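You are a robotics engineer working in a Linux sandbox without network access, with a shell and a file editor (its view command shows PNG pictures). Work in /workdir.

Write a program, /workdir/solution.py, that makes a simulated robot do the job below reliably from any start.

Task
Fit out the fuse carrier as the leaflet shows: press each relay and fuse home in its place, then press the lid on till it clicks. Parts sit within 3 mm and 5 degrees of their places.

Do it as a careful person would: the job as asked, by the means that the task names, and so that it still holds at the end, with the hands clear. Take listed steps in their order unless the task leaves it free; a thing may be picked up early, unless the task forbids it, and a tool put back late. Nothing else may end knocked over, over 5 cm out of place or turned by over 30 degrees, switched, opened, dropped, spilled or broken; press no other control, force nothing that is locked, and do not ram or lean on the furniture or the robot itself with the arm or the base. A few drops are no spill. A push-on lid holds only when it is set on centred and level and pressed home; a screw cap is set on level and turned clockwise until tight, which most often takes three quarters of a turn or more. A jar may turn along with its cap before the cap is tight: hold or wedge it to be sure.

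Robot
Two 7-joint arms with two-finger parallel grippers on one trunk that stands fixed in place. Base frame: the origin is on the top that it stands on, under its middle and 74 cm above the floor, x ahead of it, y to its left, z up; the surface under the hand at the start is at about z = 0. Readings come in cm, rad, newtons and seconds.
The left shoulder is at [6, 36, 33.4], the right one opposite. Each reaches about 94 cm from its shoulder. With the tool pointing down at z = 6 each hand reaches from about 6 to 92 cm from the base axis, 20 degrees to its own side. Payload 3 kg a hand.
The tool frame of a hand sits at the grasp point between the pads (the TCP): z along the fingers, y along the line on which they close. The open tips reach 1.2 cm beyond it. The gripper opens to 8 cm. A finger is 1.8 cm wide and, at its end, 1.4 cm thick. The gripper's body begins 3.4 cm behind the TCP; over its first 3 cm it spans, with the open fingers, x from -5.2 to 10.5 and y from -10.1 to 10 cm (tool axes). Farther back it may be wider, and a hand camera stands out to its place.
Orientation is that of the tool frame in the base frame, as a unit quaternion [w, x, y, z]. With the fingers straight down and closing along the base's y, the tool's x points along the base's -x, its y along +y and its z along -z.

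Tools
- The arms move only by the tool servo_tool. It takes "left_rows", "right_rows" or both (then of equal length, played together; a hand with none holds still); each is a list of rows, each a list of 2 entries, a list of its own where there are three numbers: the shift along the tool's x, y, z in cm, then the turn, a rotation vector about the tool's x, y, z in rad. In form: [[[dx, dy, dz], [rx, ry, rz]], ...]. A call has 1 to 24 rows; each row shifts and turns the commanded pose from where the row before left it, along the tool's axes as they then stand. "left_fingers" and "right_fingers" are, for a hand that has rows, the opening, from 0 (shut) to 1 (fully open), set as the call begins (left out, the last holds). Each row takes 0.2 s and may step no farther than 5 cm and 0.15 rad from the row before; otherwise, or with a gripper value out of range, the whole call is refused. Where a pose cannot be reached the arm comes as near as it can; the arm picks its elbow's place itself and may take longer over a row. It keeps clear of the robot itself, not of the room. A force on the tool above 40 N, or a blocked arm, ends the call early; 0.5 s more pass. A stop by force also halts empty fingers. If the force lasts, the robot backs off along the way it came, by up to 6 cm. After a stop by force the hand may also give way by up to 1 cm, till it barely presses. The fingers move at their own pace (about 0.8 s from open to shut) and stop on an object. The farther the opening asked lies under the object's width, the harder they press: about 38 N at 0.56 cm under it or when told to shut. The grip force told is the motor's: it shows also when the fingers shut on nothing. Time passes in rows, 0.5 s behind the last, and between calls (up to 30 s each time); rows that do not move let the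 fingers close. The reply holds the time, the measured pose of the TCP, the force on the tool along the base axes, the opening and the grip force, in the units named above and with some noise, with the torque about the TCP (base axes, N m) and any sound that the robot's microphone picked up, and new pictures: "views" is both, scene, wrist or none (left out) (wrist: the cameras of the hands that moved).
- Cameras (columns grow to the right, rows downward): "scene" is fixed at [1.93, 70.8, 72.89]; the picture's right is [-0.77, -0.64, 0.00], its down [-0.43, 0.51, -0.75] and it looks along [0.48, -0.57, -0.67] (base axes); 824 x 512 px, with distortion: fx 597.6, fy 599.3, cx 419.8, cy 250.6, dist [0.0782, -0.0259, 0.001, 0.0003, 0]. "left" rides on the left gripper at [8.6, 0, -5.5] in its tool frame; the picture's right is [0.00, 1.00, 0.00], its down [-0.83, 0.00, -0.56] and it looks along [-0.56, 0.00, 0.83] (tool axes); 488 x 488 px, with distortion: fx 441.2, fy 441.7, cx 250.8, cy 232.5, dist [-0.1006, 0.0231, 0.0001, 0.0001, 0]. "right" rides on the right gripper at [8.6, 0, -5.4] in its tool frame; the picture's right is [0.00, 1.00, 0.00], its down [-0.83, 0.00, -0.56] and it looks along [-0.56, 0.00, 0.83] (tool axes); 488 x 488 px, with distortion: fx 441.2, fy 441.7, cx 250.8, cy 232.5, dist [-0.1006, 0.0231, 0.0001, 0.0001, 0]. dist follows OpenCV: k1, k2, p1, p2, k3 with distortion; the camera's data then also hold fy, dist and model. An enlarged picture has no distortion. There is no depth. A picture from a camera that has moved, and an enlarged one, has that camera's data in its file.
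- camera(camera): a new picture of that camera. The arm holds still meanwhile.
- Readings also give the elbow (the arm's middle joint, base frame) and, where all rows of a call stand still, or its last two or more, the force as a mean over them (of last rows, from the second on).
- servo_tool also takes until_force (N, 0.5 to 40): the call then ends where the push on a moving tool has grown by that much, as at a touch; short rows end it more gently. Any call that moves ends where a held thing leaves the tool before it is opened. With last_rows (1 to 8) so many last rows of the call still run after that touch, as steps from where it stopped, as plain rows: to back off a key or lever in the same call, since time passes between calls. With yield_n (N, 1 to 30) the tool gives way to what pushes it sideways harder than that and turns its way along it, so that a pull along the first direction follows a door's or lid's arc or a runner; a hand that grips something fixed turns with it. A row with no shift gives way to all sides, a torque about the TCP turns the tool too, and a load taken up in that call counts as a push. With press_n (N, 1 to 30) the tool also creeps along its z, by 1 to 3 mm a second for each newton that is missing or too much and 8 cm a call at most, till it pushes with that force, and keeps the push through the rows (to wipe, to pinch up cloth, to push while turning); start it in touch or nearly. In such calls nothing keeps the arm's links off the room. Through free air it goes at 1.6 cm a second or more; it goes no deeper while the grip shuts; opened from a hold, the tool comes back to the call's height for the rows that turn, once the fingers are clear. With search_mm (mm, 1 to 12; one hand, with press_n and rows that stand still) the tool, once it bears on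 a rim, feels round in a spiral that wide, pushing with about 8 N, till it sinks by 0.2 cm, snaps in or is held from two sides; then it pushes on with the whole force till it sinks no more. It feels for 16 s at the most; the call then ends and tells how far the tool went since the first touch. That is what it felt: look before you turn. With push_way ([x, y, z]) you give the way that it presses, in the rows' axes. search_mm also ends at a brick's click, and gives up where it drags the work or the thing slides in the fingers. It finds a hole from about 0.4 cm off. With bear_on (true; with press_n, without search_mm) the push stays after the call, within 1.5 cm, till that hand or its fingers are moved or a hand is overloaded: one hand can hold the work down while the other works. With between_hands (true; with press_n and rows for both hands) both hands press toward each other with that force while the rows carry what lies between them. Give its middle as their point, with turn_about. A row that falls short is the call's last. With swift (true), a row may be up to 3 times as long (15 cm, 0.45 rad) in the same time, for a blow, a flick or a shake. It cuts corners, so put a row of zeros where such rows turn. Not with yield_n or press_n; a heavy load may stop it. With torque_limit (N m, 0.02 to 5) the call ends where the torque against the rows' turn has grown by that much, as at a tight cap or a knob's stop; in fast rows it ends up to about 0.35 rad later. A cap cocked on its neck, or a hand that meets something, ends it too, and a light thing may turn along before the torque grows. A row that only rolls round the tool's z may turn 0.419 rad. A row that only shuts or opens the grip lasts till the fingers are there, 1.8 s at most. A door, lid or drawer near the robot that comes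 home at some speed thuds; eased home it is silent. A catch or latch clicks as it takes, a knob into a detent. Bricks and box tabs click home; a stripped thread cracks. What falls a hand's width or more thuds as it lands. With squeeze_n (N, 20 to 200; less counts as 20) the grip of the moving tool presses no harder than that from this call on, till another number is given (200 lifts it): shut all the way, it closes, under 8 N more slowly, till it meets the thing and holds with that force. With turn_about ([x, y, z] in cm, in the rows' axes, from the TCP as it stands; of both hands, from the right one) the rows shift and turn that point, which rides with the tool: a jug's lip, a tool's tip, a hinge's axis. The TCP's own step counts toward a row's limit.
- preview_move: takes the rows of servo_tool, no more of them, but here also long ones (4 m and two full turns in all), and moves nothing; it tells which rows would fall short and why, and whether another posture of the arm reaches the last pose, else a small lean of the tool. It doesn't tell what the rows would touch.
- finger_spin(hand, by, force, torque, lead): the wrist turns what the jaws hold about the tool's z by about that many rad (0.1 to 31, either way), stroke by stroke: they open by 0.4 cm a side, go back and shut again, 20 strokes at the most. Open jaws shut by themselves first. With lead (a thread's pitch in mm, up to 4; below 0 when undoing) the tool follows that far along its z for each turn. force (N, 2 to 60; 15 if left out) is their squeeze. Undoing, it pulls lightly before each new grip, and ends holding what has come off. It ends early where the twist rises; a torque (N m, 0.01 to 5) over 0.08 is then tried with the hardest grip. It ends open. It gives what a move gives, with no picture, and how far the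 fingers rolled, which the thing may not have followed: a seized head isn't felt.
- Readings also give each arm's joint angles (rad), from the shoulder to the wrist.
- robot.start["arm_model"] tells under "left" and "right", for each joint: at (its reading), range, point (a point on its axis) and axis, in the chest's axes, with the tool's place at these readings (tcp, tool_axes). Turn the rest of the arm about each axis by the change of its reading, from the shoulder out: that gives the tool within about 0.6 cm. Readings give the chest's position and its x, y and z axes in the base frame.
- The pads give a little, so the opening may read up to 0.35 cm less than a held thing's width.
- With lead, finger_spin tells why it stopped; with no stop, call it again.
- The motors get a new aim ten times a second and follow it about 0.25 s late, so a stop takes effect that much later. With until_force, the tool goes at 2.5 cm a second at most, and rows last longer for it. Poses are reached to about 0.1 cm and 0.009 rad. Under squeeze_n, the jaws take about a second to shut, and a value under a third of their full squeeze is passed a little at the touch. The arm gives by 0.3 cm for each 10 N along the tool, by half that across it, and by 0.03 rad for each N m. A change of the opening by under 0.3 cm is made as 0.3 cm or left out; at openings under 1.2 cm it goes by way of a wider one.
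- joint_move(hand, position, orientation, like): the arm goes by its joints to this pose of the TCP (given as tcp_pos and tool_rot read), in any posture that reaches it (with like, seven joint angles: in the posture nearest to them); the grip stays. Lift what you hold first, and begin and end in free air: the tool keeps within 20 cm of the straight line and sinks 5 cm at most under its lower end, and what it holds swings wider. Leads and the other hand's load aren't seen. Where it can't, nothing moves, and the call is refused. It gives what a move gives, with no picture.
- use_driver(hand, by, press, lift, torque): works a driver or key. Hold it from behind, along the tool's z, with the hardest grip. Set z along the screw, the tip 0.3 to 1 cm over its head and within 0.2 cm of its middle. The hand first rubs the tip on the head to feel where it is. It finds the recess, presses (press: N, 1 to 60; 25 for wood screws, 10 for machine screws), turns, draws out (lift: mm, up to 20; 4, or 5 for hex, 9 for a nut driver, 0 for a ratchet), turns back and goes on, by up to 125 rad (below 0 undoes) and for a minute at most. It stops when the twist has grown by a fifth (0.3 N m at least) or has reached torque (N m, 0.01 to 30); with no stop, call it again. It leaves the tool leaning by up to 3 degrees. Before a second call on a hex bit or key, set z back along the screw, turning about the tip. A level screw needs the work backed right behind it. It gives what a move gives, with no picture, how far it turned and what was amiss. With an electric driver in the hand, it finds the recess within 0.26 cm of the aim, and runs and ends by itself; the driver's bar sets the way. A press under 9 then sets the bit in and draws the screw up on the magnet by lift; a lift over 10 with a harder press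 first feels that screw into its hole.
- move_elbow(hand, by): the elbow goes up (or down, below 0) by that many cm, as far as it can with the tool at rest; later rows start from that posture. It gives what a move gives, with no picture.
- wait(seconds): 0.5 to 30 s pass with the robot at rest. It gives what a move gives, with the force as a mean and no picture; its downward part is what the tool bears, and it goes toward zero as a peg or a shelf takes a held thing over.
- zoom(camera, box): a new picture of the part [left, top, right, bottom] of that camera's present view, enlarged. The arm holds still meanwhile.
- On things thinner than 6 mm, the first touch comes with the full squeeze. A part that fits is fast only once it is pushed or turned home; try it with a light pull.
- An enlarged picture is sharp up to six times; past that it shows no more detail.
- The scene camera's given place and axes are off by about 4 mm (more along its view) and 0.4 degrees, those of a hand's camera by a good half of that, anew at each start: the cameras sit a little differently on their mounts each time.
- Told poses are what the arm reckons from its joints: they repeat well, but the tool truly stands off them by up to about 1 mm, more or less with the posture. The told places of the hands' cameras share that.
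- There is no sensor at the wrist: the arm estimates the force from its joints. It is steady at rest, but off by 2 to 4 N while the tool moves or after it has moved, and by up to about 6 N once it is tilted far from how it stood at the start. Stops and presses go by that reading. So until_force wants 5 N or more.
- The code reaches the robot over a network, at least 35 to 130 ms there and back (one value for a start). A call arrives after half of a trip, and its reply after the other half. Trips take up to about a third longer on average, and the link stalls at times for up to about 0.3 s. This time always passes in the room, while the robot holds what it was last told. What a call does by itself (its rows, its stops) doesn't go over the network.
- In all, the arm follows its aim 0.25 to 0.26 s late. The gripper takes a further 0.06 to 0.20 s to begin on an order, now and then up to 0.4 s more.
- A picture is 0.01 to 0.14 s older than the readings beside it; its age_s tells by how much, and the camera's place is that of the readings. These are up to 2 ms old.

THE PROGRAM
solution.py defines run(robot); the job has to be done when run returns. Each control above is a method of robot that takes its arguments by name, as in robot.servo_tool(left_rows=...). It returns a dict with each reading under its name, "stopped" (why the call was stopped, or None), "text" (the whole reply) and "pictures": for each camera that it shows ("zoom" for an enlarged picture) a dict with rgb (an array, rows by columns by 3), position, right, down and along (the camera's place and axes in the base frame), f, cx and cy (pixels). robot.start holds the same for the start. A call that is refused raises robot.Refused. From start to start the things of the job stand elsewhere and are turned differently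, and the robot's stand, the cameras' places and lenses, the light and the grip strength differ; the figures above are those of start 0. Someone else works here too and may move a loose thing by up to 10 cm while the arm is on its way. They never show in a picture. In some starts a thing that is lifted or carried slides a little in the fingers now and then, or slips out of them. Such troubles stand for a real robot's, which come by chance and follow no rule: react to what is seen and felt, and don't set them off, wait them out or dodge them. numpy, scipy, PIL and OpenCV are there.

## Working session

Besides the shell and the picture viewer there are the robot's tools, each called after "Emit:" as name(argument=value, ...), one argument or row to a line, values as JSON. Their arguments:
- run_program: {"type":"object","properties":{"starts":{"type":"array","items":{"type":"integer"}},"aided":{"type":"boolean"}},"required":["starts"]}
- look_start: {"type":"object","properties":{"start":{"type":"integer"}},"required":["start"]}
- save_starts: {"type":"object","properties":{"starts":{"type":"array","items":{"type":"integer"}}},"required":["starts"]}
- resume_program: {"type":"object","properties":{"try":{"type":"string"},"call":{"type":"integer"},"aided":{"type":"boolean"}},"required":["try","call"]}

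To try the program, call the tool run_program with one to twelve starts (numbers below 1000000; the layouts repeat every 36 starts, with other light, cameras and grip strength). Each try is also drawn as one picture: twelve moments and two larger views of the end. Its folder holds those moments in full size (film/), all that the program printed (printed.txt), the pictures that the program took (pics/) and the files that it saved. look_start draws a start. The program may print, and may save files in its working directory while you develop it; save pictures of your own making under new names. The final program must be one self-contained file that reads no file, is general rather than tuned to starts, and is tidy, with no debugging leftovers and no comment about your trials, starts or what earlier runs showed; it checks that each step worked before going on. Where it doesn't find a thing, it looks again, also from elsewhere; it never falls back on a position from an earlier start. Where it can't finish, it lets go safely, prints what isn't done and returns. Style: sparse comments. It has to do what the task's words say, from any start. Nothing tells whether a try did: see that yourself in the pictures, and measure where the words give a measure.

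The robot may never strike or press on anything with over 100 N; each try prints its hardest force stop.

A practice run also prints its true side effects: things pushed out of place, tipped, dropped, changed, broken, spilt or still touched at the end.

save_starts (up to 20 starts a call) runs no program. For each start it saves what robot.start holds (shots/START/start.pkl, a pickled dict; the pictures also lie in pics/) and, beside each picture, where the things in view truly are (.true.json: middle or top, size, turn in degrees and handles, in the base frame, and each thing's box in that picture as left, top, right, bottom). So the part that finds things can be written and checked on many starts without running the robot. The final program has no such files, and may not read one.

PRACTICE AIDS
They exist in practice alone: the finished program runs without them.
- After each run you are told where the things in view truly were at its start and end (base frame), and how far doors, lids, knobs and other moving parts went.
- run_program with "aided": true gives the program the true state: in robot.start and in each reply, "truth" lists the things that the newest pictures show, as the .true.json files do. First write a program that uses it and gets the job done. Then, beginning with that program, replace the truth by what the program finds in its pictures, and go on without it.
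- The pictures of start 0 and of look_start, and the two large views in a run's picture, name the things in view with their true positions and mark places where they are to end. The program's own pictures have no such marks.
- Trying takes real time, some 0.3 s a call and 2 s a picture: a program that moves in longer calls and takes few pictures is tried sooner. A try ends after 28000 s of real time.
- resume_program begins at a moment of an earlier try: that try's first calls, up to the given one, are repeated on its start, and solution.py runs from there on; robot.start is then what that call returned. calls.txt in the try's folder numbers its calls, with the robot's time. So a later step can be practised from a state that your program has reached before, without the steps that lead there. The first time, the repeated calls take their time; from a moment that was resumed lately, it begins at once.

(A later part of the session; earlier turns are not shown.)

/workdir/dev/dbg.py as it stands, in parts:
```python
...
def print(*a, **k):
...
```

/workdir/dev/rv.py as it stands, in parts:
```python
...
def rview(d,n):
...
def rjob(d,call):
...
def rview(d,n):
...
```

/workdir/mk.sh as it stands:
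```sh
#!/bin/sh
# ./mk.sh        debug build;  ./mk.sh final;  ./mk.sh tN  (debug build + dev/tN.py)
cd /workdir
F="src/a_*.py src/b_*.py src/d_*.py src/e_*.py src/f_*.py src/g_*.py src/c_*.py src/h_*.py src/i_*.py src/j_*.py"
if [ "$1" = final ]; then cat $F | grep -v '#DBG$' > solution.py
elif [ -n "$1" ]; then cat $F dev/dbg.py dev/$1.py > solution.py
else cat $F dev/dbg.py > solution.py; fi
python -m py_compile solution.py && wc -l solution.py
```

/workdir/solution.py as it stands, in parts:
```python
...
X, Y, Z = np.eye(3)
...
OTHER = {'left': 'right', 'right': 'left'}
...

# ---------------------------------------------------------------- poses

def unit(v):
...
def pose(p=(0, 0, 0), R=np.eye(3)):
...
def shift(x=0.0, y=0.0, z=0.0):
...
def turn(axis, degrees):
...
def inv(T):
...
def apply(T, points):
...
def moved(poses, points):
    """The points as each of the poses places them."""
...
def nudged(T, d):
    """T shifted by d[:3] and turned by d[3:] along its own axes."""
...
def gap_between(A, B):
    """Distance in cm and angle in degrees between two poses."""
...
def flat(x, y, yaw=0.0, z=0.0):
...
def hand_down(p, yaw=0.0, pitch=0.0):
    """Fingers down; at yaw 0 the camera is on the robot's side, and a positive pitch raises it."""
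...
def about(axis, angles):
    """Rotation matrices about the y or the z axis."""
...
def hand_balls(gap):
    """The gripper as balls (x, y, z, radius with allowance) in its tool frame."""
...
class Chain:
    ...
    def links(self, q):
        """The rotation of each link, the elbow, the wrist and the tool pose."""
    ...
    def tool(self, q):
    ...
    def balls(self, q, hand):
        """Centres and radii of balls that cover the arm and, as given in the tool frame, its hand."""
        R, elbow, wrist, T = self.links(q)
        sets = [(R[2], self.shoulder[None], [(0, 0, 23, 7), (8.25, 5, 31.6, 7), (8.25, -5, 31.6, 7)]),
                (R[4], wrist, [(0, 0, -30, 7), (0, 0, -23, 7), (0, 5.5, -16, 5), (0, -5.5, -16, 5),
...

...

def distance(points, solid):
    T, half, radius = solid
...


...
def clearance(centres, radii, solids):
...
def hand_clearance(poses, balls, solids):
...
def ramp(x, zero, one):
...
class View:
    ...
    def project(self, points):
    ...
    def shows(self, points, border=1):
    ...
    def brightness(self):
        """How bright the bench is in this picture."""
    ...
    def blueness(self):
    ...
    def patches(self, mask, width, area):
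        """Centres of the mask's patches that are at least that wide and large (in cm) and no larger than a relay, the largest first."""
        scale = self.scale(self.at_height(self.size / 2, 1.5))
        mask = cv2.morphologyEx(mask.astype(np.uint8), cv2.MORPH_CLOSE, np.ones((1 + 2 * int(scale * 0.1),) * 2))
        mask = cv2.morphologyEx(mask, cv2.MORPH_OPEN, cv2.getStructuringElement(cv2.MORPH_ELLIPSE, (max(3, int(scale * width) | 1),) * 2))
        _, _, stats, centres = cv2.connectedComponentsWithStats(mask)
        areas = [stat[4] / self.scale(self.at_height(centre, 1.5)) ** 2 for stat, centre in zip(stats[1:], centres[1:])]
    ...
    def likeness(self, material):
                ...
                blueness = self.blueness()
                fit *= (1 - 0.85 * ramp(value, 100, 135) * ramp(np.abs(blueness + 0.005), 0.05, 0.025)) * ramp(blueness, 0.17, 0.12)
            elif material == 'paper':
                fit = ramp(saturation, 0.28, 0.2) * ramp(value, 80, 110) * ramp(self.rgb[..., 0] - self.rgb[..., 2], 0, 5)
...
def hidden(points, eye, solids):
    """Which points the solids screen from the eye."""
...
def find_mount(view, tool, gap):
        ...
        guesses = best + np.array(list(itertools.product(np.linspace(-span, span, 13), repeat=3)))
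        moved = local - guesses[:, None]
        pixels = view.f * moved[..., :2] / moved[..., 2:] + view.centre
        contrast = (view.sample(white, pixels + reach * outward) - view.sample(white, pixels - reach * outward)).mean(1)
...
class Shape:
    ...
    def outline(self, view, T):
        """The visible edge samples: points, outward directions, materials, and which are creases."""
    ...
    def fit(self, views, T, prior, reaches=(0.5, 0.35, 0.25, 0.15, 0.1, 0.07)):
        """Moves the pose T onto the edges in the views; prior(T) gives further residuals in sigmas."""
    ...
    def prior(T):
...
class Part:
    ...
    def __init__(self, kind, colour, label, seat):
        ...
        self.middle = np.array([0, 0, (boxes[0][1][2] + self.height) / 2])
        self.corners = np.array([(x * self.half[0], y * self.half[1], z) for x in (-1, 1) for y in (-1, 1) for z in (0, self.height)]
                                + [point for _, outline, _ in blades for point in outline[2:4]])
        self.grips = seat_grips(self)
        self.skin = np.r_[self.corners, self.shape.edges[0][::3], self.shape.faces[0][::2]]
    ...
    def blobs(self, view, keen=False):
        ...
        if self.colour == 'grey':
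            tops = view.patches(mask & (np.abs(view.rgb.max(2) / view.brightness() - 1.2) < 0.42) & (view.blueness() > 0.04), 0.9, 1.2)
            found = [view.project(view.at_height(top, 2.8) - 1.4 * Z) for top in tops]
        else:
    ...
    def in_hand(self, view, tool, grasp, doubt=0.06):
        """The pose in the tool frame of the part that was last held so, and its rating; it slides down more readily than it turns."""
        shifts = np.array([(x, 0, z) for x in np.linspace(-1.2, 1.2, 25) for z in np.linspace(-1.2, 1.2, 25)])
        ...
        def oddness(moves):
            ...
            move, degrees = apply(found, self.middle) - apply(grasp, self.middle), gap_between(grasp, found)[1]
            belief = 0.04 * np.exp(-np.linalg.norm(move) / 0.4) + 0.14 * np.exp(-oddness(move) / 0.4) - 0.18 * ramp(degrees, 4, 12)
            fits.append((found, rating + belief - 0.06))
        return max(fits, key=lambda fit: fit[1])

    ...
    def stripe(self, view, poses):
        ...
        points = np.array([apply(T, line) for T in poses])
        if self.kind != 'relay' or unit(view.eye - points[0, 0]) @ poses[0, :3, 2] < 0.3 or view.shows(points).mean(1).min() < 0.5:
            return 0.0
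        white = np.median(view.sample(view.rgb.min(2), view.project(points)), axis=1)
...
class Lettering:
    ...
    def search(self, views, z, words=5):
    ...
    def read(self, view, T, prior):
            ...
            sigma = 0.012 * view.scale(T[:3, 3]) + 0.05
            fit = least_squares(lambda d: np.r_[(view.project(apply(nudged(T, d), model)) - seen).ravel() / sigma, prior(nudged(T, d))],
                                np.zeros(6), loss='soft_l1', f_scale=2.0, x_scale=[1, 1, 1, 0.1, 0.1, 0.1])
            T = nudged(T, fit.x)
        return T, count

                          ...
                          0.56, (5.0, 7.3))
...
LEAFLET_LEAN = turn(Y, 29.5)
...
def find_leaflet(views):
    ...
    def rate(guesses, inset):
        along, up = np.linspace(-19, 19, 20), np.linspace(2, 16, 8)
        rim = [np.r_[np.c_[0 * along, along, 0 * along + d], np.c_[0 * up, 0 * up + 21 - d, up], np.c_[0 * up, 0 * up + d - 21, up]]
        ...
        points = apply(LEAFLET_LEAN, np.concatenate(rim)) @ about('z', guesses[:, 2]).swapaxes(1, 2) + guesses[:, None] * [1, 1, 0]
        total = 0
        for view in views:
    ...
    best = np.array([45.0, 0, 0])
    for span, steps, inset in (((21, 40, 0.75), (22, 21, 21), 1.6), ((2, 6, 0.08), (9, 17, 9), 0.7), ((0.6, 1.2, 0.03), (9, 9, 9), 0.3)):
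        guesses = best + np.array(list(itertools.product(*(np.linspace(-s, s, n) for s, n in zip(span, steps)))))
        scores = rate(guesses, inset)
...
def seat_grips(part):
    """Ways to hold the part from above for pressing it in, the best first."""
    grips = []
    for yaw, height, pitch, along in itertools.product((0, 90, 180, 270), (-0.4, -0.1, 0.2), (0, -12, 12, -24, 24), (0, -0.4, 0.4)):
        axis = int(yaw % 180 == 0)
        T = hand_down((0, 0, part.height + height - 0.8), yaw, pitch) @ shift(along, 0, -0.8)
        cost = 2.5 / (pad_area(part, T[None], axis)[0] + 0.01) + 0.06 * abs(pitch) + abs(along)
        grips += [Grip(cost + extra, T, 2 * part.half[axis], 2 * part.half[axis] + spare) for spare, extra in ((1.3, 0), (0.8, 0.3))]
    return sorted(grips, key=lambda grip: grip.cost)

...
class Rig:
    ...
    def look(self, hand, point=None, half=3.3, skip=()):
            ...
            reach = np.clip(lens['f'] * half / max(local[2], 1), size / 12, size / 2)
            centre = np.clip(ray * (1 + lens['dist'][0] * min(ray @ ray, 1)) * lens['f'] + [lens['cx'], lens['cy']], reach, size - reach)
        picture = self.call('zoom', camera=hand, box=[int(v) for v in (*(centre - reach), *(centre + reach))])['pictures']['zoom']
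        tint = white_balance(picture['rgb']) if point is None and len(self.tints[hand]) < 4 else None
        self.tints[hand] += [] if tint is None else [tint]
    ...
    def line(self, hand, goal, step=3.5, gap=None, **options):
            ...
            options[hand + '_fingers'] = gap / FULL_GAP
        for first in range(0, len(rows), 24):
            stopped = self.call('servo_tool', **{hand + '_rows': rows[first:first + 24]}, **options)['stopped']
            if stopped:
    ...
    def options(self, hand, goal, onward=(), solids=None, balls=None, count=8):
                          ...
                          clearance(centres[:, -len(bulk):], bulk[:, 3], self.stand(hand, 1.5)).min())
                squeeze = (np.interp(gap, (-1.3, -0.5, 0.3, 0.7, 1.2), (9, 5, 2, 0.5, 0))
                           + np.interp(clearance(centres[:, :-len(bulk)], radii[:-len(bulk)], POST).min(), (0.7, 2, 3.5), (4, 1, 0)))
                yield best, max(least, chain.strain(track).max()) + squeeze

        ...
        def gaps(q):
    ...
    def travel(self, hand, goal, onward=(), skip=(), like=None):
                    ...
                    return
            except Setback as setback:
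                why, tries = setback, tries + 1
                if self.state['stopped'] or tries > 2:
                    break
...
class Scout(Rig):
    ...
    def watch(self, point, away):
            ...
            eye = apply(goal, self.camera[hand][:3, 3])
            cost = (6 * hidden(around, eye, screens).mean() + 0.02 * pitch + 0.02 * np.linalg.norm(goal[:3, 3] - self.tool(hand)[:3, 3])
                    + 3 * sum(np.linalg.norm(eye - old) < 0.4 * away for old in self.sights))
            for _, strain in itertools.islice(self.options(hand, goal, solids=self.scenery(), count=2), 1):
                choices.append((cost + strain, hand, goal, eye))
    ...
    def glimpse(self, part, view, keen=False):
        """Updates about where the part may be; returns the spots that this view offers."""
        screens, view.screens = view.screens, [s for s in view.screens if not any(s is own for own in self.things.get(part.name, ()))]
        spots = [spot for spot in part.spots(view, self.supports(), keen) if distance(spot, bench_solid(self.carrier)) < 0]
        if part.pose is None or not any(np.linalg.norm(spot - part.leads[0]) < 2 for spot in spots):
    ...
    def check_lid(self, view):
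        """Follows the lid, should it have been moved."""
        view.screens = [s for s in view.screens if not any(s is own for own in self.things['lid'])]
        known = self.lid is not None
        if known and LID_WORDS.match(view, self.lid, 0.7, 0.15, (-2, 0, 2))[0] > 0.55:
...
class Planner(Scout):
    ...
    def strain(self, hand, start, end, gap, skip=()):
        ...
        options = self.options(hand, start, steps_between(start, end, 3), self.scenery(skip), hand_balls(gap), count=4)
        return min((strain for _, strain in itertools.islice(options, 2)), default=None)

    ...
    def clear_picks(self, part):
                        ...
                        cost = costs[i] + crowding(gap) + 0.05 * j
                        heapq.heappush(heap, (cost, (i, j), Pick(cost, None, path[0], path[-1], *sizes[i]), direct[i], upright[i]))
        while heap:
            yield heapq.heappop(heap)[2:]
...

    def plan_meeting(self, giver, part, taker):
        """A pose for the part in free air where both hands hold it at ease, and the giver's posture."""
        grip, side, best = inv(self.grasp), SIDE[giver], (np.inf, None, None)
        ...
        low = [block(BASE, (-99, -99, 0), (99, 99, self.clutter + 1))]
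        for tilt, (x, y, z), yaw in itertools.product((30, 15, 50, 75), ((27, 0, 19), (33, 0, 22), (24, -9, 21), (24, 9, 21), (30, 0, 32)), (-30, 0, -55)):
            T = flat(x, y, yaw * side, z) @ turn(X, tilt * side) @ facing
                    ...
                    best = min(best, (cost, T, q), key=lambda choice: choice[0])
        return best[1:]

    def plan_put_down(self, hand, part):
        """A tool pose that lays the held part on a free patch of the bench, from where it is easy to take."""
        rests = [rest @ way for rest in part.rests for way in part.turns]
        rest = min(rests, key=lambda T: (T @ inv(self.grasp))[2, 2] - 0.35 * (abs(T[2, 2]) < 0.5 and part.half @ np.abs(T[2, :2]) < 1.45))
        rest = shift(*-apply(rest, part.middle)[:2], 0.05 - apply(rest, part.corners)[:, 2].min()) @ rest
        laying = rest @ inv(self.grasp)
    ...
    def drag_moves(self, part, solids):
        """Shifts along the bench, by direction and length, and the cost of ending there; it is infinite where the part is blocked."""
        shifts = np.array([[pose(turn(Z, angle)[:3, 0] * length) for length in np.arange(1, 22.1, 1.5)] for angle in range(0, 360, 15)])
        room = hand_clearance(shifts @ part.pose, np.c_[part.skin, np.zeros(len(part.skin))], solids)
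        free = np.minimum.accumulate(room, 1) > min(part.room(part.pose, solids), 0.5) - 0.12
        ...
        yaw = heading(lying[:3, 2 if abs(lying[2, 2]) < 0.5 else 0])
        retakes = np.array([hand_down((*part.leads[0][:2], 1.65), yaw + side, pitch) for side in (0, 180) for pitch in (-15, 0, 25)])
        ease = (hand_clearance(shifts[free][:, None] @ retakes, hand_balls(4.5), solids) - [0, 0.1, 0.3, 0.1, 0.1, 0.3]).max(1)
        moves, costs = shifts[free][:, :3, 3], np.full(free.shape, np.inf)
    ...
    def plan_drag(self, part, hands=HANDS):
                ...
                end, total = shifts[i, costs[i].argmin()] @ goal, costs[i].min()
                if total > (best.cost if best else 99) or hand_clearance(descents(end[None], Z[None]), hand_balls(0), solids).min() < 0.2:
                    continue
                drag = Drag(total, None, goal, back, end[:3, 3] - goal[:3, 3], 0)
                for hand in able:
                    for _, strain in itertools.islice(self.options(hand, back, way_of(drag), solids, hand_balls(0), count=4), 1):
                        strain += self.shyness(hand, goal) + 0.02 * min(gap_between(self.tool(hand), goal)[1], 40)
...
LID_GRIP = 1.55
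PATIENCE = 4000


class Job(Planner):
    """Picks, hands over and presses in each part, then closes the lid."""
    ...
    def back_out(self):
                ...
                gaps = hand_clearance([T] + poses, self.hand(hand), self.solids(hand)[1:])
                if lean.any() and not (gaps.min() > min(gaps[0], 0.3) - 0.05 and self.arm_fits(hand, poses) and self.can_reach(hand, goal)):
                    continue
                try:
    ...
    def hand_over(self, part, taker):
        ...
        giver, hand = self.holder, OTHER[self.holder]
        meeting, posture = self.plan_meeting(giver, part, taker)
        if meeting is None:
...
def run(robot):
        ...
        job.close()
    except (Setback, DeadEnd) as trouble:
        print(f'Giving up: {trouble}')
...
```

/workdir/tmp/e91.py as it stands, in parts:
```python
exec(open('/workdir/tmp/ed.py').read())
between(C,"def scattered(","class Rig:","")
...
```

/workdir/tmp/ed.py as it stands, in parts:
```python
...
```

```bash
cd /workdir && cp -r src tmp/src_ctx9 && cat > tmp/e92.py <<'E'
exec(open('/workdir/tmp/ed.py').read())
for f in (C,S): s=open(f).read(); open(f,'w').write('\n'+s)
sub(B,"R, elbow, wrist, T = self.links(q)\n        sets","R, _, wrist, T = self.links(q)\n        sets")
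sub(D,"""        moved = local - guesses[:, None]
        pixels = view.f * moved[..., :2] / moved[..., 2:] + view.centre""","""        points = local - guesses[:, None]
        pixels = view.f * points[..., :2] / points[..., 2:] + view.centre""")
sub(I,"def plan_meeting(self, giver, part, taker):\n        \"\"\"A pose for the part in","def plan_meeting(self, giver, taker):\n        \"\"\"A pose for the held part in")
sub(J,"self.plan_meeting(giver, part, taker)","self.plan_meeting(giver, taker)")
sub(C,"""            centre = np.clip(ray * (1 + lens['dist'][0] * min(ray @ ray, 1)) * lens['f'] + [lens['cx'], lens['cy']], reach, size - reach)
        picture = self.call('zoom', camera=hand, box=[int(v) for v in (*(centre - reach), *(centre + reach))])['pictures']['zoom']
""","""            centre = ray * (1 + lens['dist'][0] * min(ray @ ray, 1)) * lens['f'] + [lens['cx'], lens['cy']]
            centre = np.clip(centre, reach, size - reach)
        box = [int(v) for v in (*(centre - reach), *(centre + reach))]
        picture = self.call('zoom', camera=hand, box=box)['pictures']['zoom']
""")
sub(C,"""                squeeze = (np.interp(gap, (-1.3, -0.5, 0.3, 0.7, 1.2), (9, 5, 2, 0.5, 0))
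                           + np.interp(clearance(centres[:, :-len(bulk)], radii[:-len(bulk)], POST).min(), (0.7, 2, 3.5), (4, 1, 0)))
""","""                post = clearance(centres[:, :-len(bulk)], radii[:-len(bulk)], POST).min()
                squeeze = np.interp(gap, (-1.3, -0.5, 0.3, 0.7, 1.2), (9, 5, 2, 0.5, 0)) + np.interp(post, (0.7, 2, 3.5), (4, 1, 0))
""")
sub(D,'''"""Centres of the mask's patches that are at least that wide and large (in cm) and no larger than a relay, the largest first."""''',
'''"""Centres of the mask's patches from that width and area (in cm) up to a relay's size, the largest first."""''')
sub(D,"""        mask = cv2.morphologyEx(mask, cv2.MORPH_OPEN, cv2.getStructuringElement(cv2.MORPH_ELLIPSE, (max(3, int(scale * width) | 1),) * 2))
""","""        disc = cv2.getStructuringElement(cv2.MORPH_ELLIPSE, (max(3, int(scale * width) | 1),) * 2)
        mask = cv2.morphologyEx(mask, cv2.MORPH_OPEN, disc)
""")
sub(D,"""                fit *= (1 - 0.85 * ramp(value, 100, 135) * ramp(np.abs(blueness + 0.005), 0.05, 0.025)) * ramp(blueness, 0.17, 0.12)
""","""                rack = ramp(value, 100, 135) * ramp(np.abs(blueness + 0.005), 0.05, 0.025)
                fit *= (1 - 0.85 * rack) * ramp(blueness, 0.17, 0.12)
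""")
sub(P,"""        self.corners = np.array([(x * self.half[0], y * self.half[1], z) for x in (-1, 1) for y in (-1, 1) for z in (0, self.height)]
                                + [point for _, outline, _ in blades for point in outline[2:4]])
""","""        body = [(x * self.half[0], y * self.half[1], z) for x in (-1, 1) for y in (-1, 1) for z in (0, self.height)]
        self.corners = np.array(body + [point for _, outline, _ in blades for point in outline[2:4]])
""")
sub(P,"""            tops = view.patches(mask & (np.abs(view.rgb.max(2) / view.brightness() - 1.2) < 0.42) & (view.blueness() > 0.04), 0.9, 1.2)
""","""            lit = np.abs(view.rgb.max(2) / view.brightness() - 1.2) < 0.42
            tops = view.patches(mask & lit & (view.blueness() > 0.04), 0.9, 1.2)
""")
sub(P,'''"""The pose in the tool frame of the part that was last held so, and its rating; it slides down more readily than it turns."""''',
'''"""The held part's pose in the tool frame, and its rating; it slides down more readily than it turns."""''')
sub(P,"""            belief = 0.04 * np.exp(-np.linalg.norm(move) / 0.4) + 0.14 * np.exp(-oddness(move) / 0.4) - 0.18 * ramp(degrees, 4, 12)
            fits.append((found, rating + belief - 0.06))
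""","""            belief = 0.04 * np.exp(-np.linalg.norm(move) / 0.4) + 0.14 * np.exp(-oddness(move) / 0.4)
            fits.append((found, rating + belief - 0.18 * ramp(degrees, 4, 12) - 0.06))
""")
sub(P,"""        if self.kind != 'relay' or unit(view.eye - points[0, 0]) @ poses[0, :3, 2] < 0.3 or view.shows(points).mean(1).min() < 0.5:
""","""        facing = unit(view.eye - points[0, 0]) @ poses[0, :3, 2]
        if self.kind != 'relay' or facing < 0.3 or view.shows(points).mean(1).min() < 0.5:
""")
sub(F,"""            fit = least_squares(lambda d: np.r_[(view.project(apply(nudged(T, d), model)) - seen).ravel() / sigma, prior(nudged(T, d))],
                                np.zeros(6), loss='soft_l1', f_scale=2.0, x_scale=[1, 1, 1, 0.1, 0.1, 0.1])
            T = nudged(T, fit.x)
""","""
            def misses(d):
                return np.r_[(view.project(apply(nudged(T, d), model)) - seen).ravel() / sigma, prior(nudged(T, d))]

            T = nudged(T, least_squares(misses, np.zeros(6), loss='soft_l1', f_scale=2.0, x_scale=[1, 1, 1, 0.1, 0.1, 0.1]).x)
""")
between(F,"        along, up = np.linspace(-19, 19, 20)","        total = 0",'''        rim = [point for d in (inset, -inset) for point in
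               [(0, y, d) for y in range(-19, 20, 2)] + [(0, s * (21 - d), z) for s in (1, -1) for z in range(2, 17, 2)]]
        points = apply(LEAFLET_LEAN, rim) @ about('z', guesses[:, 2]).swapaxes(1, 2) + guesses[:, None] * [1, 1, 0]
''')
sub(F,"""(22, 21, 21), 1.6), ((2, 6, 0.08), (9, 17, 9), 0.7), ((0.6""","""(22, 21, 21), 1.6), ((2, 6, 0.08), (9, 17, 9), 0.7),
                               ((0.6""")
sub(G,"""    grips = []
    for yaw, height, pitch, along in itertools.product((0, 90, 180, 270), (-0.4, -0.1, 0.2), (0, -12, 12, -24, 24), (0, -0.4, 0.4)):
""","""    grips, pitches = [], (0, -12, 12, -24, 24)
    for yaw, height, pitch, along in itertools.product((0, 90, 180, 270), (-0.4, -0.1, 0.2), pitches, (0, -0.4, 0.4)):
""")
sub(G,"""        grips += [Grip(cost + extra, T, 2 * part.half[axis], 2 * part.half[axis] + spare) for spare, extra in ((1.3, 0), (0.8, 0.3))]
""","""        width = 2 * part.half[axis]
        grips += [Grip(cost + extra, T, width, width + spare) for spare, extra in ((1.3, 0), (0.8, 0.3))]
""")
sub(S,"""            cost = (6 * hidden(around, eye, screens).mean() + 0.02 * pitch + 0.02 * np.linalg.norm(goal[:3, 3] - self.tool(hand)[:3, 3])
""","""            cost = (6 * hidden(around, eye, screens).mean() + 0.02 * pitch + 0.02 * gap_between(self.tool(hand), goal)[0]
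""")
sub(S,"""        screens, view.screens = view.screens, [s for s in view.screens if not any(s is own for own in self.things.get(part.name, ()))]
""","""        screens, view.screens = view.screens, without(view.screens, self.things.get(part.name, ()))
""")
sub(S,"""        view.screens = [s for s in view.screens if not any(s is own for own in self.things['lid'])]
""","""        view.screens = without(view.screens, self.things['lid'])
""")
sub(B,"def distance(points, solid):",'''def without(solids, some):
    return [solid for solid in solids if not any(solid is other for other in some)]


def distance(points, solid):''')
sub(I,"""                        heapq.heappush(heap, (cost, (i, j), Pick(cost, None, path[0], path[-1], *sizes[i]), direct[i], upright[i]))
""","""                        pick = Pick(cost, None, path[0], path[-1], *sizes[i])
                        heapq.heappush(heap, (cost, (i, j), pick, direct[i], upright[i]))
""")
between(I,"        for tilt, (x, y, z), yaw in itertools","        return best[1:]",'''        places = (27, 0, 19), (33, 0, 22), (24, -9, 21), (24, 9, 21), (30, 0, 32)
        for tilt, (x, y, z), yaw in itertools.product((30, 15, 50, 75), places, (-30, 0, -55)):
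            T = flat(x, y, yaw * side, z) @ turn(X, tilt * side) @ facing
            leaving = [T @ grip @ shift(z=-back) for back in (0, 3, 7)]
            coming = [T @ taker.pose @ shift(z=-back) for back in (7, 3, 0)]
            for q, strain in first(self.options(giver, leaving[0], leaving[1:], self.scenery() + low, count=3)):
                solids, balls = self.scenery() + low + self.arm_solids(giver, q), hand_balls(taker.opening)
                for _, more in first(self.options(OTHER[giver], coming[0], coming[1:], solids, balls, count=3)):
                    cost = strain + more + 0.03 * z + self.shyness(giver, leaving[0])
                    best = min(best, (cost, T, q), key=lambda choice: choice[0])
''')
sub(A,"# ---------------------------------------------------------------- poses",'''def first(items, count=1):
    return itertools.islice(items, count)


# ---------------------------------------------------------------- poses''')
sub(I,"itertools.islice(options, 2)","first(options, 2)")
sub(I,"itertools.islice(self.options(hand, back, way_of(drag), solids, hand_balls(0), count=4), 1)","first(self.options(hand, back, way_of(drag), solids, hand_balls(0), count=4))")
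sub(S,"itertools.islice(self.options(hand, goal, solids=self.scenery(), count=2), 1)","first(self.options(hand, goal, solids=self.scenery(), count=2))")
sub(C,"""        for first in range(0, len(rows), 24):
            stopped = self.call('servo_tool', **{hand + '_rows': rows[first:first + 24]}, **options)['stopped']""","""        for i in range(0, len(rows), 24):
            stopped = self.call('servo_tool', **{hand + '_rows': rows[i:i + 24]}, **options)['stopped']""")
sub(I,"""        rests = [rest @ way for rest in part.rests for way in part.turns]
        rest = min(rests, key=lambda T: (T @ inv(self.grasp))[2, 2] - 0.35 * (abs(T[2, 2]) < 0.5 and part.half @ np.abs(T[2, :2]) < 1.45))
""","""        def awkwardness(T):
            on_its_side = abs(T[2, 2]) < 0.5 and part.half @ np.abs(T[2, :2]) < 1.45
            return (T @ inv(self.grasp))[2, 2] - 0.35 * on_its_side

        rest = min((rest @ way for rest in part.rests for way in part.turns), key=awkwardness)
""")
sub(I,'''"""Shifts along the bench, by direction and length, and the cost of ending there; it is infinite where the part is blocked."""
        shifts = np.array([[pose(turn(Z, angle)[:3, 0] * length) for length in np.arange(1, 22.1, 1.5)] for angle in range(0, 360, 15)])
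''','''"""Shifts along the bench, by direction and length, and the cost of ending there, infinite where the part is blocked."""
        lengths = np.arange(1, 22.1, 1.5)
        shifts = np.array([[pose(turn(Z, angle)[:3, 0] * length) for length in lengths] for angle in range(0, 360, 15)])
''')
sub(I,"""        retakes = np.array([hand_down((*part.leads[0][:2], 1.65), yaw + side, pitch) for side in (0, 180) for pitch in (-15, 0, 25)])
""","""        point = (*part.leads[0][:2], 1.65)
        retakes = np.array([hand_down(point, yaw + side, pitch) for side in (0, 180) for pitch in (-15, 0, 25)])
""")
sub(I,"""                if total > (best.cost if best else 99) or hand_clearance(descents(end[None], Z[None]), hand_balls(0), solids).min() < 0.2:
""","""                way_up = descents(end[None], Z[None])
                if total > (best.cost if best else 99) or hand_clearance(way_up, hand_balls(0), solids).min() < 0.2:
""")
sub(J,"""                if lean.any() and not (gaps.min() > min(gaps[0], 0.3) - 0.05 and self.arm_fits(hand, poses) and self.can_reach(hand, goal)):
""","""                clear = gaps.min() > min(gaps[0], 0.3) - 0.05
                if lean.any() and not (clear and self.arm_fits(hand, poses) and self.can_reach(hand, goal)):
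""")
E
python tmp/e92.py && ./mk.sh final && python tmp/lint.py; head -32 solution.py
```

```text
2259 solution.py
long [1180]
[] []
"""Fits out the fuse carrier: three relays, three fuses, then the lid. Lengths are in cm."""
import collections
import heapq
import itertools

import cv2
import numpy as np
from scipy.optimize import least_squares
from scipy.sparse.csgraph import dijkstra
from scipy.spatial.transform import Rotation

X, Y, Z = np.eye(3)
BASE = np.eye(4)
HANDS = ('left', 'right')
OTHER = {'left': 'right', 'right': 'left'}
SIDE = {'left': 1.0, 'right': -1.0}


class Setback(Exception):
    """A step did not work out and may be tried again."""


class DeadEnd(Exception):
    """The job cannot be finished."""


def first(items, count=1):
    return itertools.islice(items, count)


# ---------------------------------------------------------------- poses
```

```bash
cd /workdir && sed -n 1180p solution.py && cat > tmp/e93.py <<'E'
exec(open('/workdir/tmp/ed.py').read())
sub(C,"""                squeeze = np.interp(gap, (-1.3, -0.5, 0.3, 0.7, 1.2), (9, 5, 2, 0.5, 0)) + np.interp(post, (0.7, 2, 3.5), (4, 1, 0))
""","""                squeeze = (np.interp(gap, (-1.3, -0.5, 0.3, 0.7, 1.2), (9, 5, 2, 0.5, 0))
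                           + np.interp(post, (0.7, 2, 3.5), (4, 1, 0)))
""")
sub(J,"PATIENCE = 4000\n","PATIENCE = 4000\n# a fit that breaks down on a poor picture is a setback, too\nSETBACKS = Setback, ValueError, cv2.error\n")
sub(J,"""            except Setback as setback:
                print(f'Trying again: {setback}')
                misses += 1""","""            except SETBACKS as setback:
                print(f'Trying again: {setback}')
                misses += 1""",0)
sub(J,"""                step()
            except Setback as""","""                step()
            except SETBACKS as""")
sub(J,"except (Setback, DeadEnd) as trouble","except (*SETBACKS, DeadEnd) as trouble")
E
python tmp/e93.py && ./mk.sh final && python tmp/lint.py; grep -n SETBACKS solution.py; ./mk.sh; export OMP_NUM_THREADS=1; python - <<'E'
exec(open('/workdir/dev/rv.py').read())
d='/workdir/runs/031_start35'
import glob
vs=[rview(d,i) for i in (1,2,3,5,6,7)]
j=rjob(d,int(sorted(glob.glob(d+'/s*.pkl'))[0][-8:-4]))
print(find_leaflet(vs)[:3,3], inv(j.things['leaflet'][1][0])[:3,3]); print(CARRIER_WORDS.search(vs,4.4)[:3,3], j.carrier[:3,3])
for f in sorted(glob.glob(d+'/s*.pkl'))[:4]:
    j=rjob(d,int(f[-8:-4]))
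    if j.holder:
        t=j.takeover(j.holder,j.held,inv(j.grasp),j.width,{}); print(t and j.plan_meeting(j.holder,t)[0][:3,3], j.plan_put_down(j.holder,j.held)[:3,3])
E
```

```text
                squeeze = np.interp(gap, (-1.3, -0.5, 0.3, 0.7, 1.2), (9, 5, 2, 0.5, 0)) + np.interp(post, (0.7, 2, 3.5), (4, 1, 0))
2262 solution.py
long []
[] []
1779:SETBACKS = Setback, ValueError, cv2.error
2099:            except SETBACKS as setback:
2222:            except SETBACKS as setback:
2232:            except SETBACKS as setback:
2258:    except (*SETBACKS, DeadEnd) as trouble:
2363 solution.py
[44.85 12.3   0.  ] [54.5  12.3   0.05]
[29.93  2.99  4.41] [29.93  2.99  4.41]
None [15.04 11.93  1.93]
[24. -9. 21.] [12.25 12.42  1.93]
```

Emit:
run_program(
  starts=[69,59,67,38,41,45,40,42,44,46,50,39],
  aided=true,
)

```text
start 69: the program ran to its end; ended at 799 s after 603 calls; force stops 0; side effects: none; picture: runs/032_start69/film.png
truly, at the start (base frame, cm): green fan relay middle [30.7, 13.0, 1.4], turned 168.0 degrees; yellow fuel relay middle [3.9, 20.2, 1.4], turned -155.0 degrees; grey horn relay middle [10.2, 6.1, 1.4], turned -9.0 degrees; red maxi fuse middle [7.9, -16.6, 0.4], turned 85.0 degrees; blue maxi fuse middle [32.2, 8.1, 0.4], turned 51.0 degrees; orange maxi fuse middle [14.7, -9.3, 0.4], turned -156.0 degrees; fuse carrier lid middle [38.1, -34.7, 3.1], turned 126.0 degrees; leaflet middle [48.2, 5.4, 13.3], turned -92.0 degrees
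truly, at the end (base frame, cm): fuse carrier lid middle [25.0, -7.0, 6.2], turned 90.0 degrees
the right arm has no posture for that place
All parts are home and the lid has clicked shut.

start 59: the program ran to its end; ended at 679 s after 541 calls; force stops 0; side effects: none; picture: runs/032_start59/film.png
truly, at the start (base frame, cm): green fan relay middle [9.3, 8.0, 1.4], turned -153.0 degrees; yellow fuel relay middle [16.3, 2.1, 1.4], turned -64.0 degrees; red maxi fuse middle [35.9, -17.1, 1.3], turned -2.0 degrees; blue maxi fuse middle [12.3, -10.4, 0.4], turned 167.0 degrees; orange maxi fuse middle [22.6, -5.9, 0.5], turned -87.0 degrees; fuse carrier lid middle [46.7, -36.6, 3.1], turned 140.0 degrees; leaflet middle [53.8, 4.0, 13.3], turned -83.0 degrees
truly, at the end (base frame, cm): fuse carrier lid middle [30.0, -7.0, 6.2], turned 90.0 degrees
the left arm cannot get there
All parts are home and the lid has clicked shut.

start 67: the program ran to its end; ended at 783 s after 587 calls; force stops 0; side effects: none; picture: runs/032_start67/film.png
truly, at the start (base frame, cm): green fan relay middle [18.1, 4.8, 1.4], turned -63.0 degrees; yellow fuel relay middle [10.7, 15.9, 1.4], turned -82.0 degrees; grey horn relay middle [16.5, 11.0, 1.4], turned -110.0 degrees; red maxi fuse middle [37.0, -38.5, 0.4], turned -62.0 degrees; blue maxi fuse middle [22.0, -10.6, 0.6], turned 46.0 degrees; orange maxi fuse middle [42.6, -5.6, 0.4], turned -113.0 degrees; fuse carrier lid middle [48.0, -36.4, 3.1], turned 80.0 degrees; leaflet middle [56.1, -0.3, 13.3], turned -87.0 degrees
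truly, at the end (base frame, cm): fuse carrier lid middle [30.0, -7.0, 6.2], turned 90.0 degrees
the green FAN relay is not where it was
All parts are home and the lid has clicked shut.

start 38: the program ran to its end; ended at 840 s after 652 calls; force stops 0; side effects: none; picture: runs/032_start38/film.png
truly, at the start (base frame, cm): green fan relay middle [14.3, 4.7, 1.4], turned -93.0 degrees; yellow fuel relay middle [29.9, 18.7, 1.4], turned -86.0 degrees; grey horn relay middle [0.7, 18.1, 1.4], turned 128.0 degrees; red maxi fuse middle [16.2, -14.1, 0.4], turned -146.0 degrees; blue maxi fuse middle [32.5, -40.2, 0.4], turned 122.0 degrees; orange maxi fuse middle [28.6, -11.7, 0.9], turned 83.0 degrees; fuse carrier lid middle [36.6, -24.2, 3.1], turned -22.0 degrees; leaflet middle [48.8, 13.0, 13.3], turned -73.0 degrees
truly, at the end (base frame, cm): fuse carrier lid middle [25.0, -2.0, 6.2], turned 90.0 degrees
the yellow FUEL relay has slipped out
the left arm has no posture for that place
the lid has slipped out
the lid has slipped out
All parts are home and the lid has clicked shut.

start 41: the program ran to its end; ended at 867 s after 675 calls; force stops 1, the hardest at 40 N; side effects: none; picture: runs/032_start41/film.png
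truly, at the start (base frame, cm): green fan relay middle [27.8, 3.2, 1.9], turned 150.0 degrees; yellow fuel relay middle [41.6, 8.8, 1.4], turned -132.0 degrees; grey horn relay middle [33.7, 13.7, 1.4], turned -32.0 degrees; red maxi fuse middle [12.2, -14.9, 0.4], turned 173.0 degrees; blue maxi fuse middle [28.7, -21.3, 0.4], turned 40.0 degrees; orange maxi fuse middle [12.9, -25.5, 0.4], turned -114.0 degrees; fuse carrier lid middle [42.8, -33.7, 3.1], turned 163.0 degrees; leaflet middle [57.0, 1.9, 13.3], turned -85.0 degrees
truly, at the end (base frame, cm): fuse carrier lid middle [30.0, -7.0, 6.2], turned 90.0 degrees
the right hand did not close squarely on the yellow FUEL relay
FS   [209] se r {'until': 14.0, 'press': 6.
the green FAN relay has slipped out
the grey HORN relay has slipped out
the orange 40 A fuse has slipped out
All parts are home and the lid has clicked shut.

start 45: the program ran to its end; ended at 795 s after 639 calls; force stops 0; side effects: none; picture: runs/032_start45/film.png
truly, at the start (base frame, cm): green fan relay middle [17.9, 10.1, 1.4], turned -162.0 degrees; yellow fuel relay middle [13.4, -7.0, 1.4], turned 139.0 degrees; grey horn relay middle [6.3, 15.8, 1.4], turned 163.0 degrees; red maxi fuse middle [15.5, -24.6, 0.4], turned 51.0 degrees; blue maxi fuse middle [32.6, 4.8, 0.6], turned -40.0 degrees; orange maxi fuse middle [17.2, -40.8, 0.4], turned -22.0 degrees; fuse carrier lid middle [48.9, -29.0, 3.1], turned 143.0 degrees; leaflet middle [52.3, 5.2, 13.3], turned -105.0 degrees
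truly, at the end (base frame, cm): fuse carrier lid middle [30.0, -7.0, 6.2], turned 90.0 degrees
the green FAN relay has slipped out
the left arm could not travel: the left arm did not arrive (stopped (l
the red 50 A fuse has slipped out
All parts are home and the lid has clicked shut.

start 40: the program ran to its end; ended at 723 s after 567 calls; force stops 0; side effects: none; picture: runs/032_start40/film.png
truly, at the start (base frame, cm): green fan relay middle [10.8, 17.1, 1.4], turned 153.0 degrees; yellow fuel relay middle [10.1, 0.5, 1.4], turned -113.0 degrees; grey horn relay middle [31.6, 18.1, 1.4], turned -79.0 degrees; red maxi fuse middle [13.7, -13.1, 0.4], turned -109.0 degrees; blue maxi fuse middle [47.1, -17.3, 0.4], turned -133.0 degrees; orange maxi fuse middle [2.6, -19.1, 0.4], turned 169.0 degrees; fuse carrier lid middle [27.7, -25.1, 3.1], turned -80.0 degrees; leaflet middle [45.9, 19.0, 13.3], turned -93.0 degrees
truly, at the end (base frame, cm): fuse carrier lid middle [25.0, 3.0, 6.2], turned -90.0 degrees
the green FAN relay has slipped out
the left arm could not travel: the left arm did not arrive (stopped (l
the blue 60 A fuse has slipped out
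the right arm has no posture for that place
All parts are home and the lid has clicked shut.

start 42: the program ran to its end; ended at 739 s after 633 calls; force stops 0; side effects: none; picture: runs/032_start42/film.png
truly, at the start (base frame, cm): green fan relay middle [41.4, 7.4, 1.4], turned 85.0 degrees; yellow fuel relay middle [39.8, -1.5, 1.4], turned 134.0 degrees; grey horn relay middle [11.3, 18.7, 1.4], turned 9.0 degrees; red maxi fuse middle [42.2, -13.8, 0.4], turned -127.0 degrees; blue maxi fuse middle [48.2, -32.4, 0.4], turned 72.0 degrees; orange maxi fuse middle [8.7, -7.9, 0.4], turned 64.0 degrees; fuse carrier lid middle [33.5, -34.2, 3.1], turned -87.0 degrees; leaflet middle [57.7, -5.2, 13.3], turned -83.0 degrees
truly, at the end (base frame, cm): fuse carrier lid middle [30.0, -7.0, 6.2], turned -90.0 degrees
the yellow FUEL relay is not where it was
the green FAN relay has slipped out
the right arm has no posture for that place
the grey HORN relay has slipped out
the left arm could not travel: the left arm did not arrive (stopped (l
the orange 40 A fuse has slipped out
All parts are home and the lid has clicked shut.

start 44: the program ran to its end; ended at 608 s after 486 calls; force stops 0; side effects: none; picture: runs/032_start44/film.png
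truly, at the start (base frame, cm): green fan relay middle [13.6, -9.8, 1.4], turned 122.0 degrees; yellow fuel relay middle [38.5, 34.1, 1.4], turned -43.0 degrees; grey horn relay middle [10.9, 16.5, 1.4], turned -60.0 degrees; red maxi fuse middle [15.4, -15.2, 0.4], turned 28.0 degrees; blue maxi fuse middle [13.3, -0.4, 0.4], turned 127.0 degrees; orange maxi fuse middle [21.4, -12.4, 0.4], turned 88.0 degrees; fuse carrier lid middle [41.1, -31.2, 3.1], turned -71.0 degrees; leaflet middle [54.8, 4.7, 13.3], turned -94.0 degrees
truly, at the end (base frame, cm): fuse carrier lid middle [30.0, -2.0, 6.2], turned -90.0 degrees
All parts are home and the lid has clicked shut.

start 46: the program ran to its end; ended at 653 s after 547 calls; force stops 3, the hardest at 52 N; side effects: none; picture: runs/032_start46/film.png
truly, at the start (base frame, cm): green fan relay middle [39.7, 22.8, 1.4], turned -176.0 degrees; yellow fuel relay middle [42.3, -6.6, 1.4], turned 170.0 degrees; grey horn relay middle [28.8, 12.6, 1.9], turned -25.0 degrees; red maxi fuse middle [28.3, -40.1, 0.4], turned -87.0 degrees; blue maxi fuse middle [14.3, -2.8, 0.4], turned 121.0 degrees; orange maxi fuse middle [10.7, -11.3, 0.4], turned -6.0 degrees; fuse carrier lid middle [39.5, -26.3, 3.1], turned 20.0 degrees; leaflet middle [57.7, 14.4, 13.3], turned -91.0 degrees
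truly, at the end (base frame, cm): fuse carrier lid middle [30.0, 3.0, 6.2], turned 90.0 degrees; drive gear middle [25.0, -101.0, 3.7], turned -77.0 degrees
FS   [238] se r {'until': 14.0, 'press': 6.
the left arm could not travel: the left arm did not arrive (stopped (l
the blue 60 A fuse has slipped out
FS   [470] se l {'until': 26.0} [27.19, 7.5
FS   [559] se l {'until': 26.0} [27.27, -1.
the lid has slipped out
All parts are home and the lid has clicked shut.

start 50: the program ran to its end; ended at 668 s after 515 calls; force stops 0; side effects: none; picture: runs/032_start50/film.png
truly, at the start (base frame, cm): yellow fuel relay middle [11.7, 2.5, 1.4], turned 143.0 degrees; grey horn relay middle [33.4, 42.8, 1.4], turned -60.0 degrees; red maxi fuse middle [31.2, -17.4, 0.4], turned 149.0 degrees; blue maxi fuse middle [41.0, 0.9, 0.4], turned -60.0 degrees; orange maxi fuse middle [24.7, -33.9, 0.4], turned -155.0 degrees; fuse carrier lid middle [46.9, -20.1, 3.1], turned 179.0 degrees; leaflet middle [55.7, 13.6, 13.3], turned -96.0 degrees
truly, at the end (base frame, cm): fuse carrier lid middle [30.0, 3.0, 6.2], turned 90.0 degrees; drive gear middle [25.0, -101.0, 3.7], turned -77.0 degrees
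All parts are home and the lid has clicked shut.

start 39: the program ran to its end; ended at 768 s after 578 calls; force stops 0; side effects: none; picture: runs/032_start39/film.png
truly, at the start (base frame, cm): green fan relay middle [28.7, 7.5, 1.4], turned 16.0 degrees; yellow fuel relay middle [27.3, -22.6, 1.9], turned -90.0 degrees; grey horn relay middle [11.7, -10.7, 1.4], turned -111.0 degrees; red maxi fuse middle [11.1, -20.9, 0.4], turned 108.0 degrees; blue maxi fuse middle [10.6, 2.8, 0.4], turned -69.0 degrees; orange maxi fuse middle [33.9, -23.1, 0.4], turned 88.0 degrees; fuse carrier lid middle [31.0, -35.5, 3.1], turned -90.0 degrees; leaflet middle [51.5, -7.7, 13.3], turned -79.0 degrees
truly, at the end (base frame, cm): fuse carrier lid middle [25.0, -12.0, 6.2], turned -90.0 degrees
the fingers met something on the way to the yellow FUEL relay
the right arm cannot get there
All parts are home and the lid has clicked shut.
```

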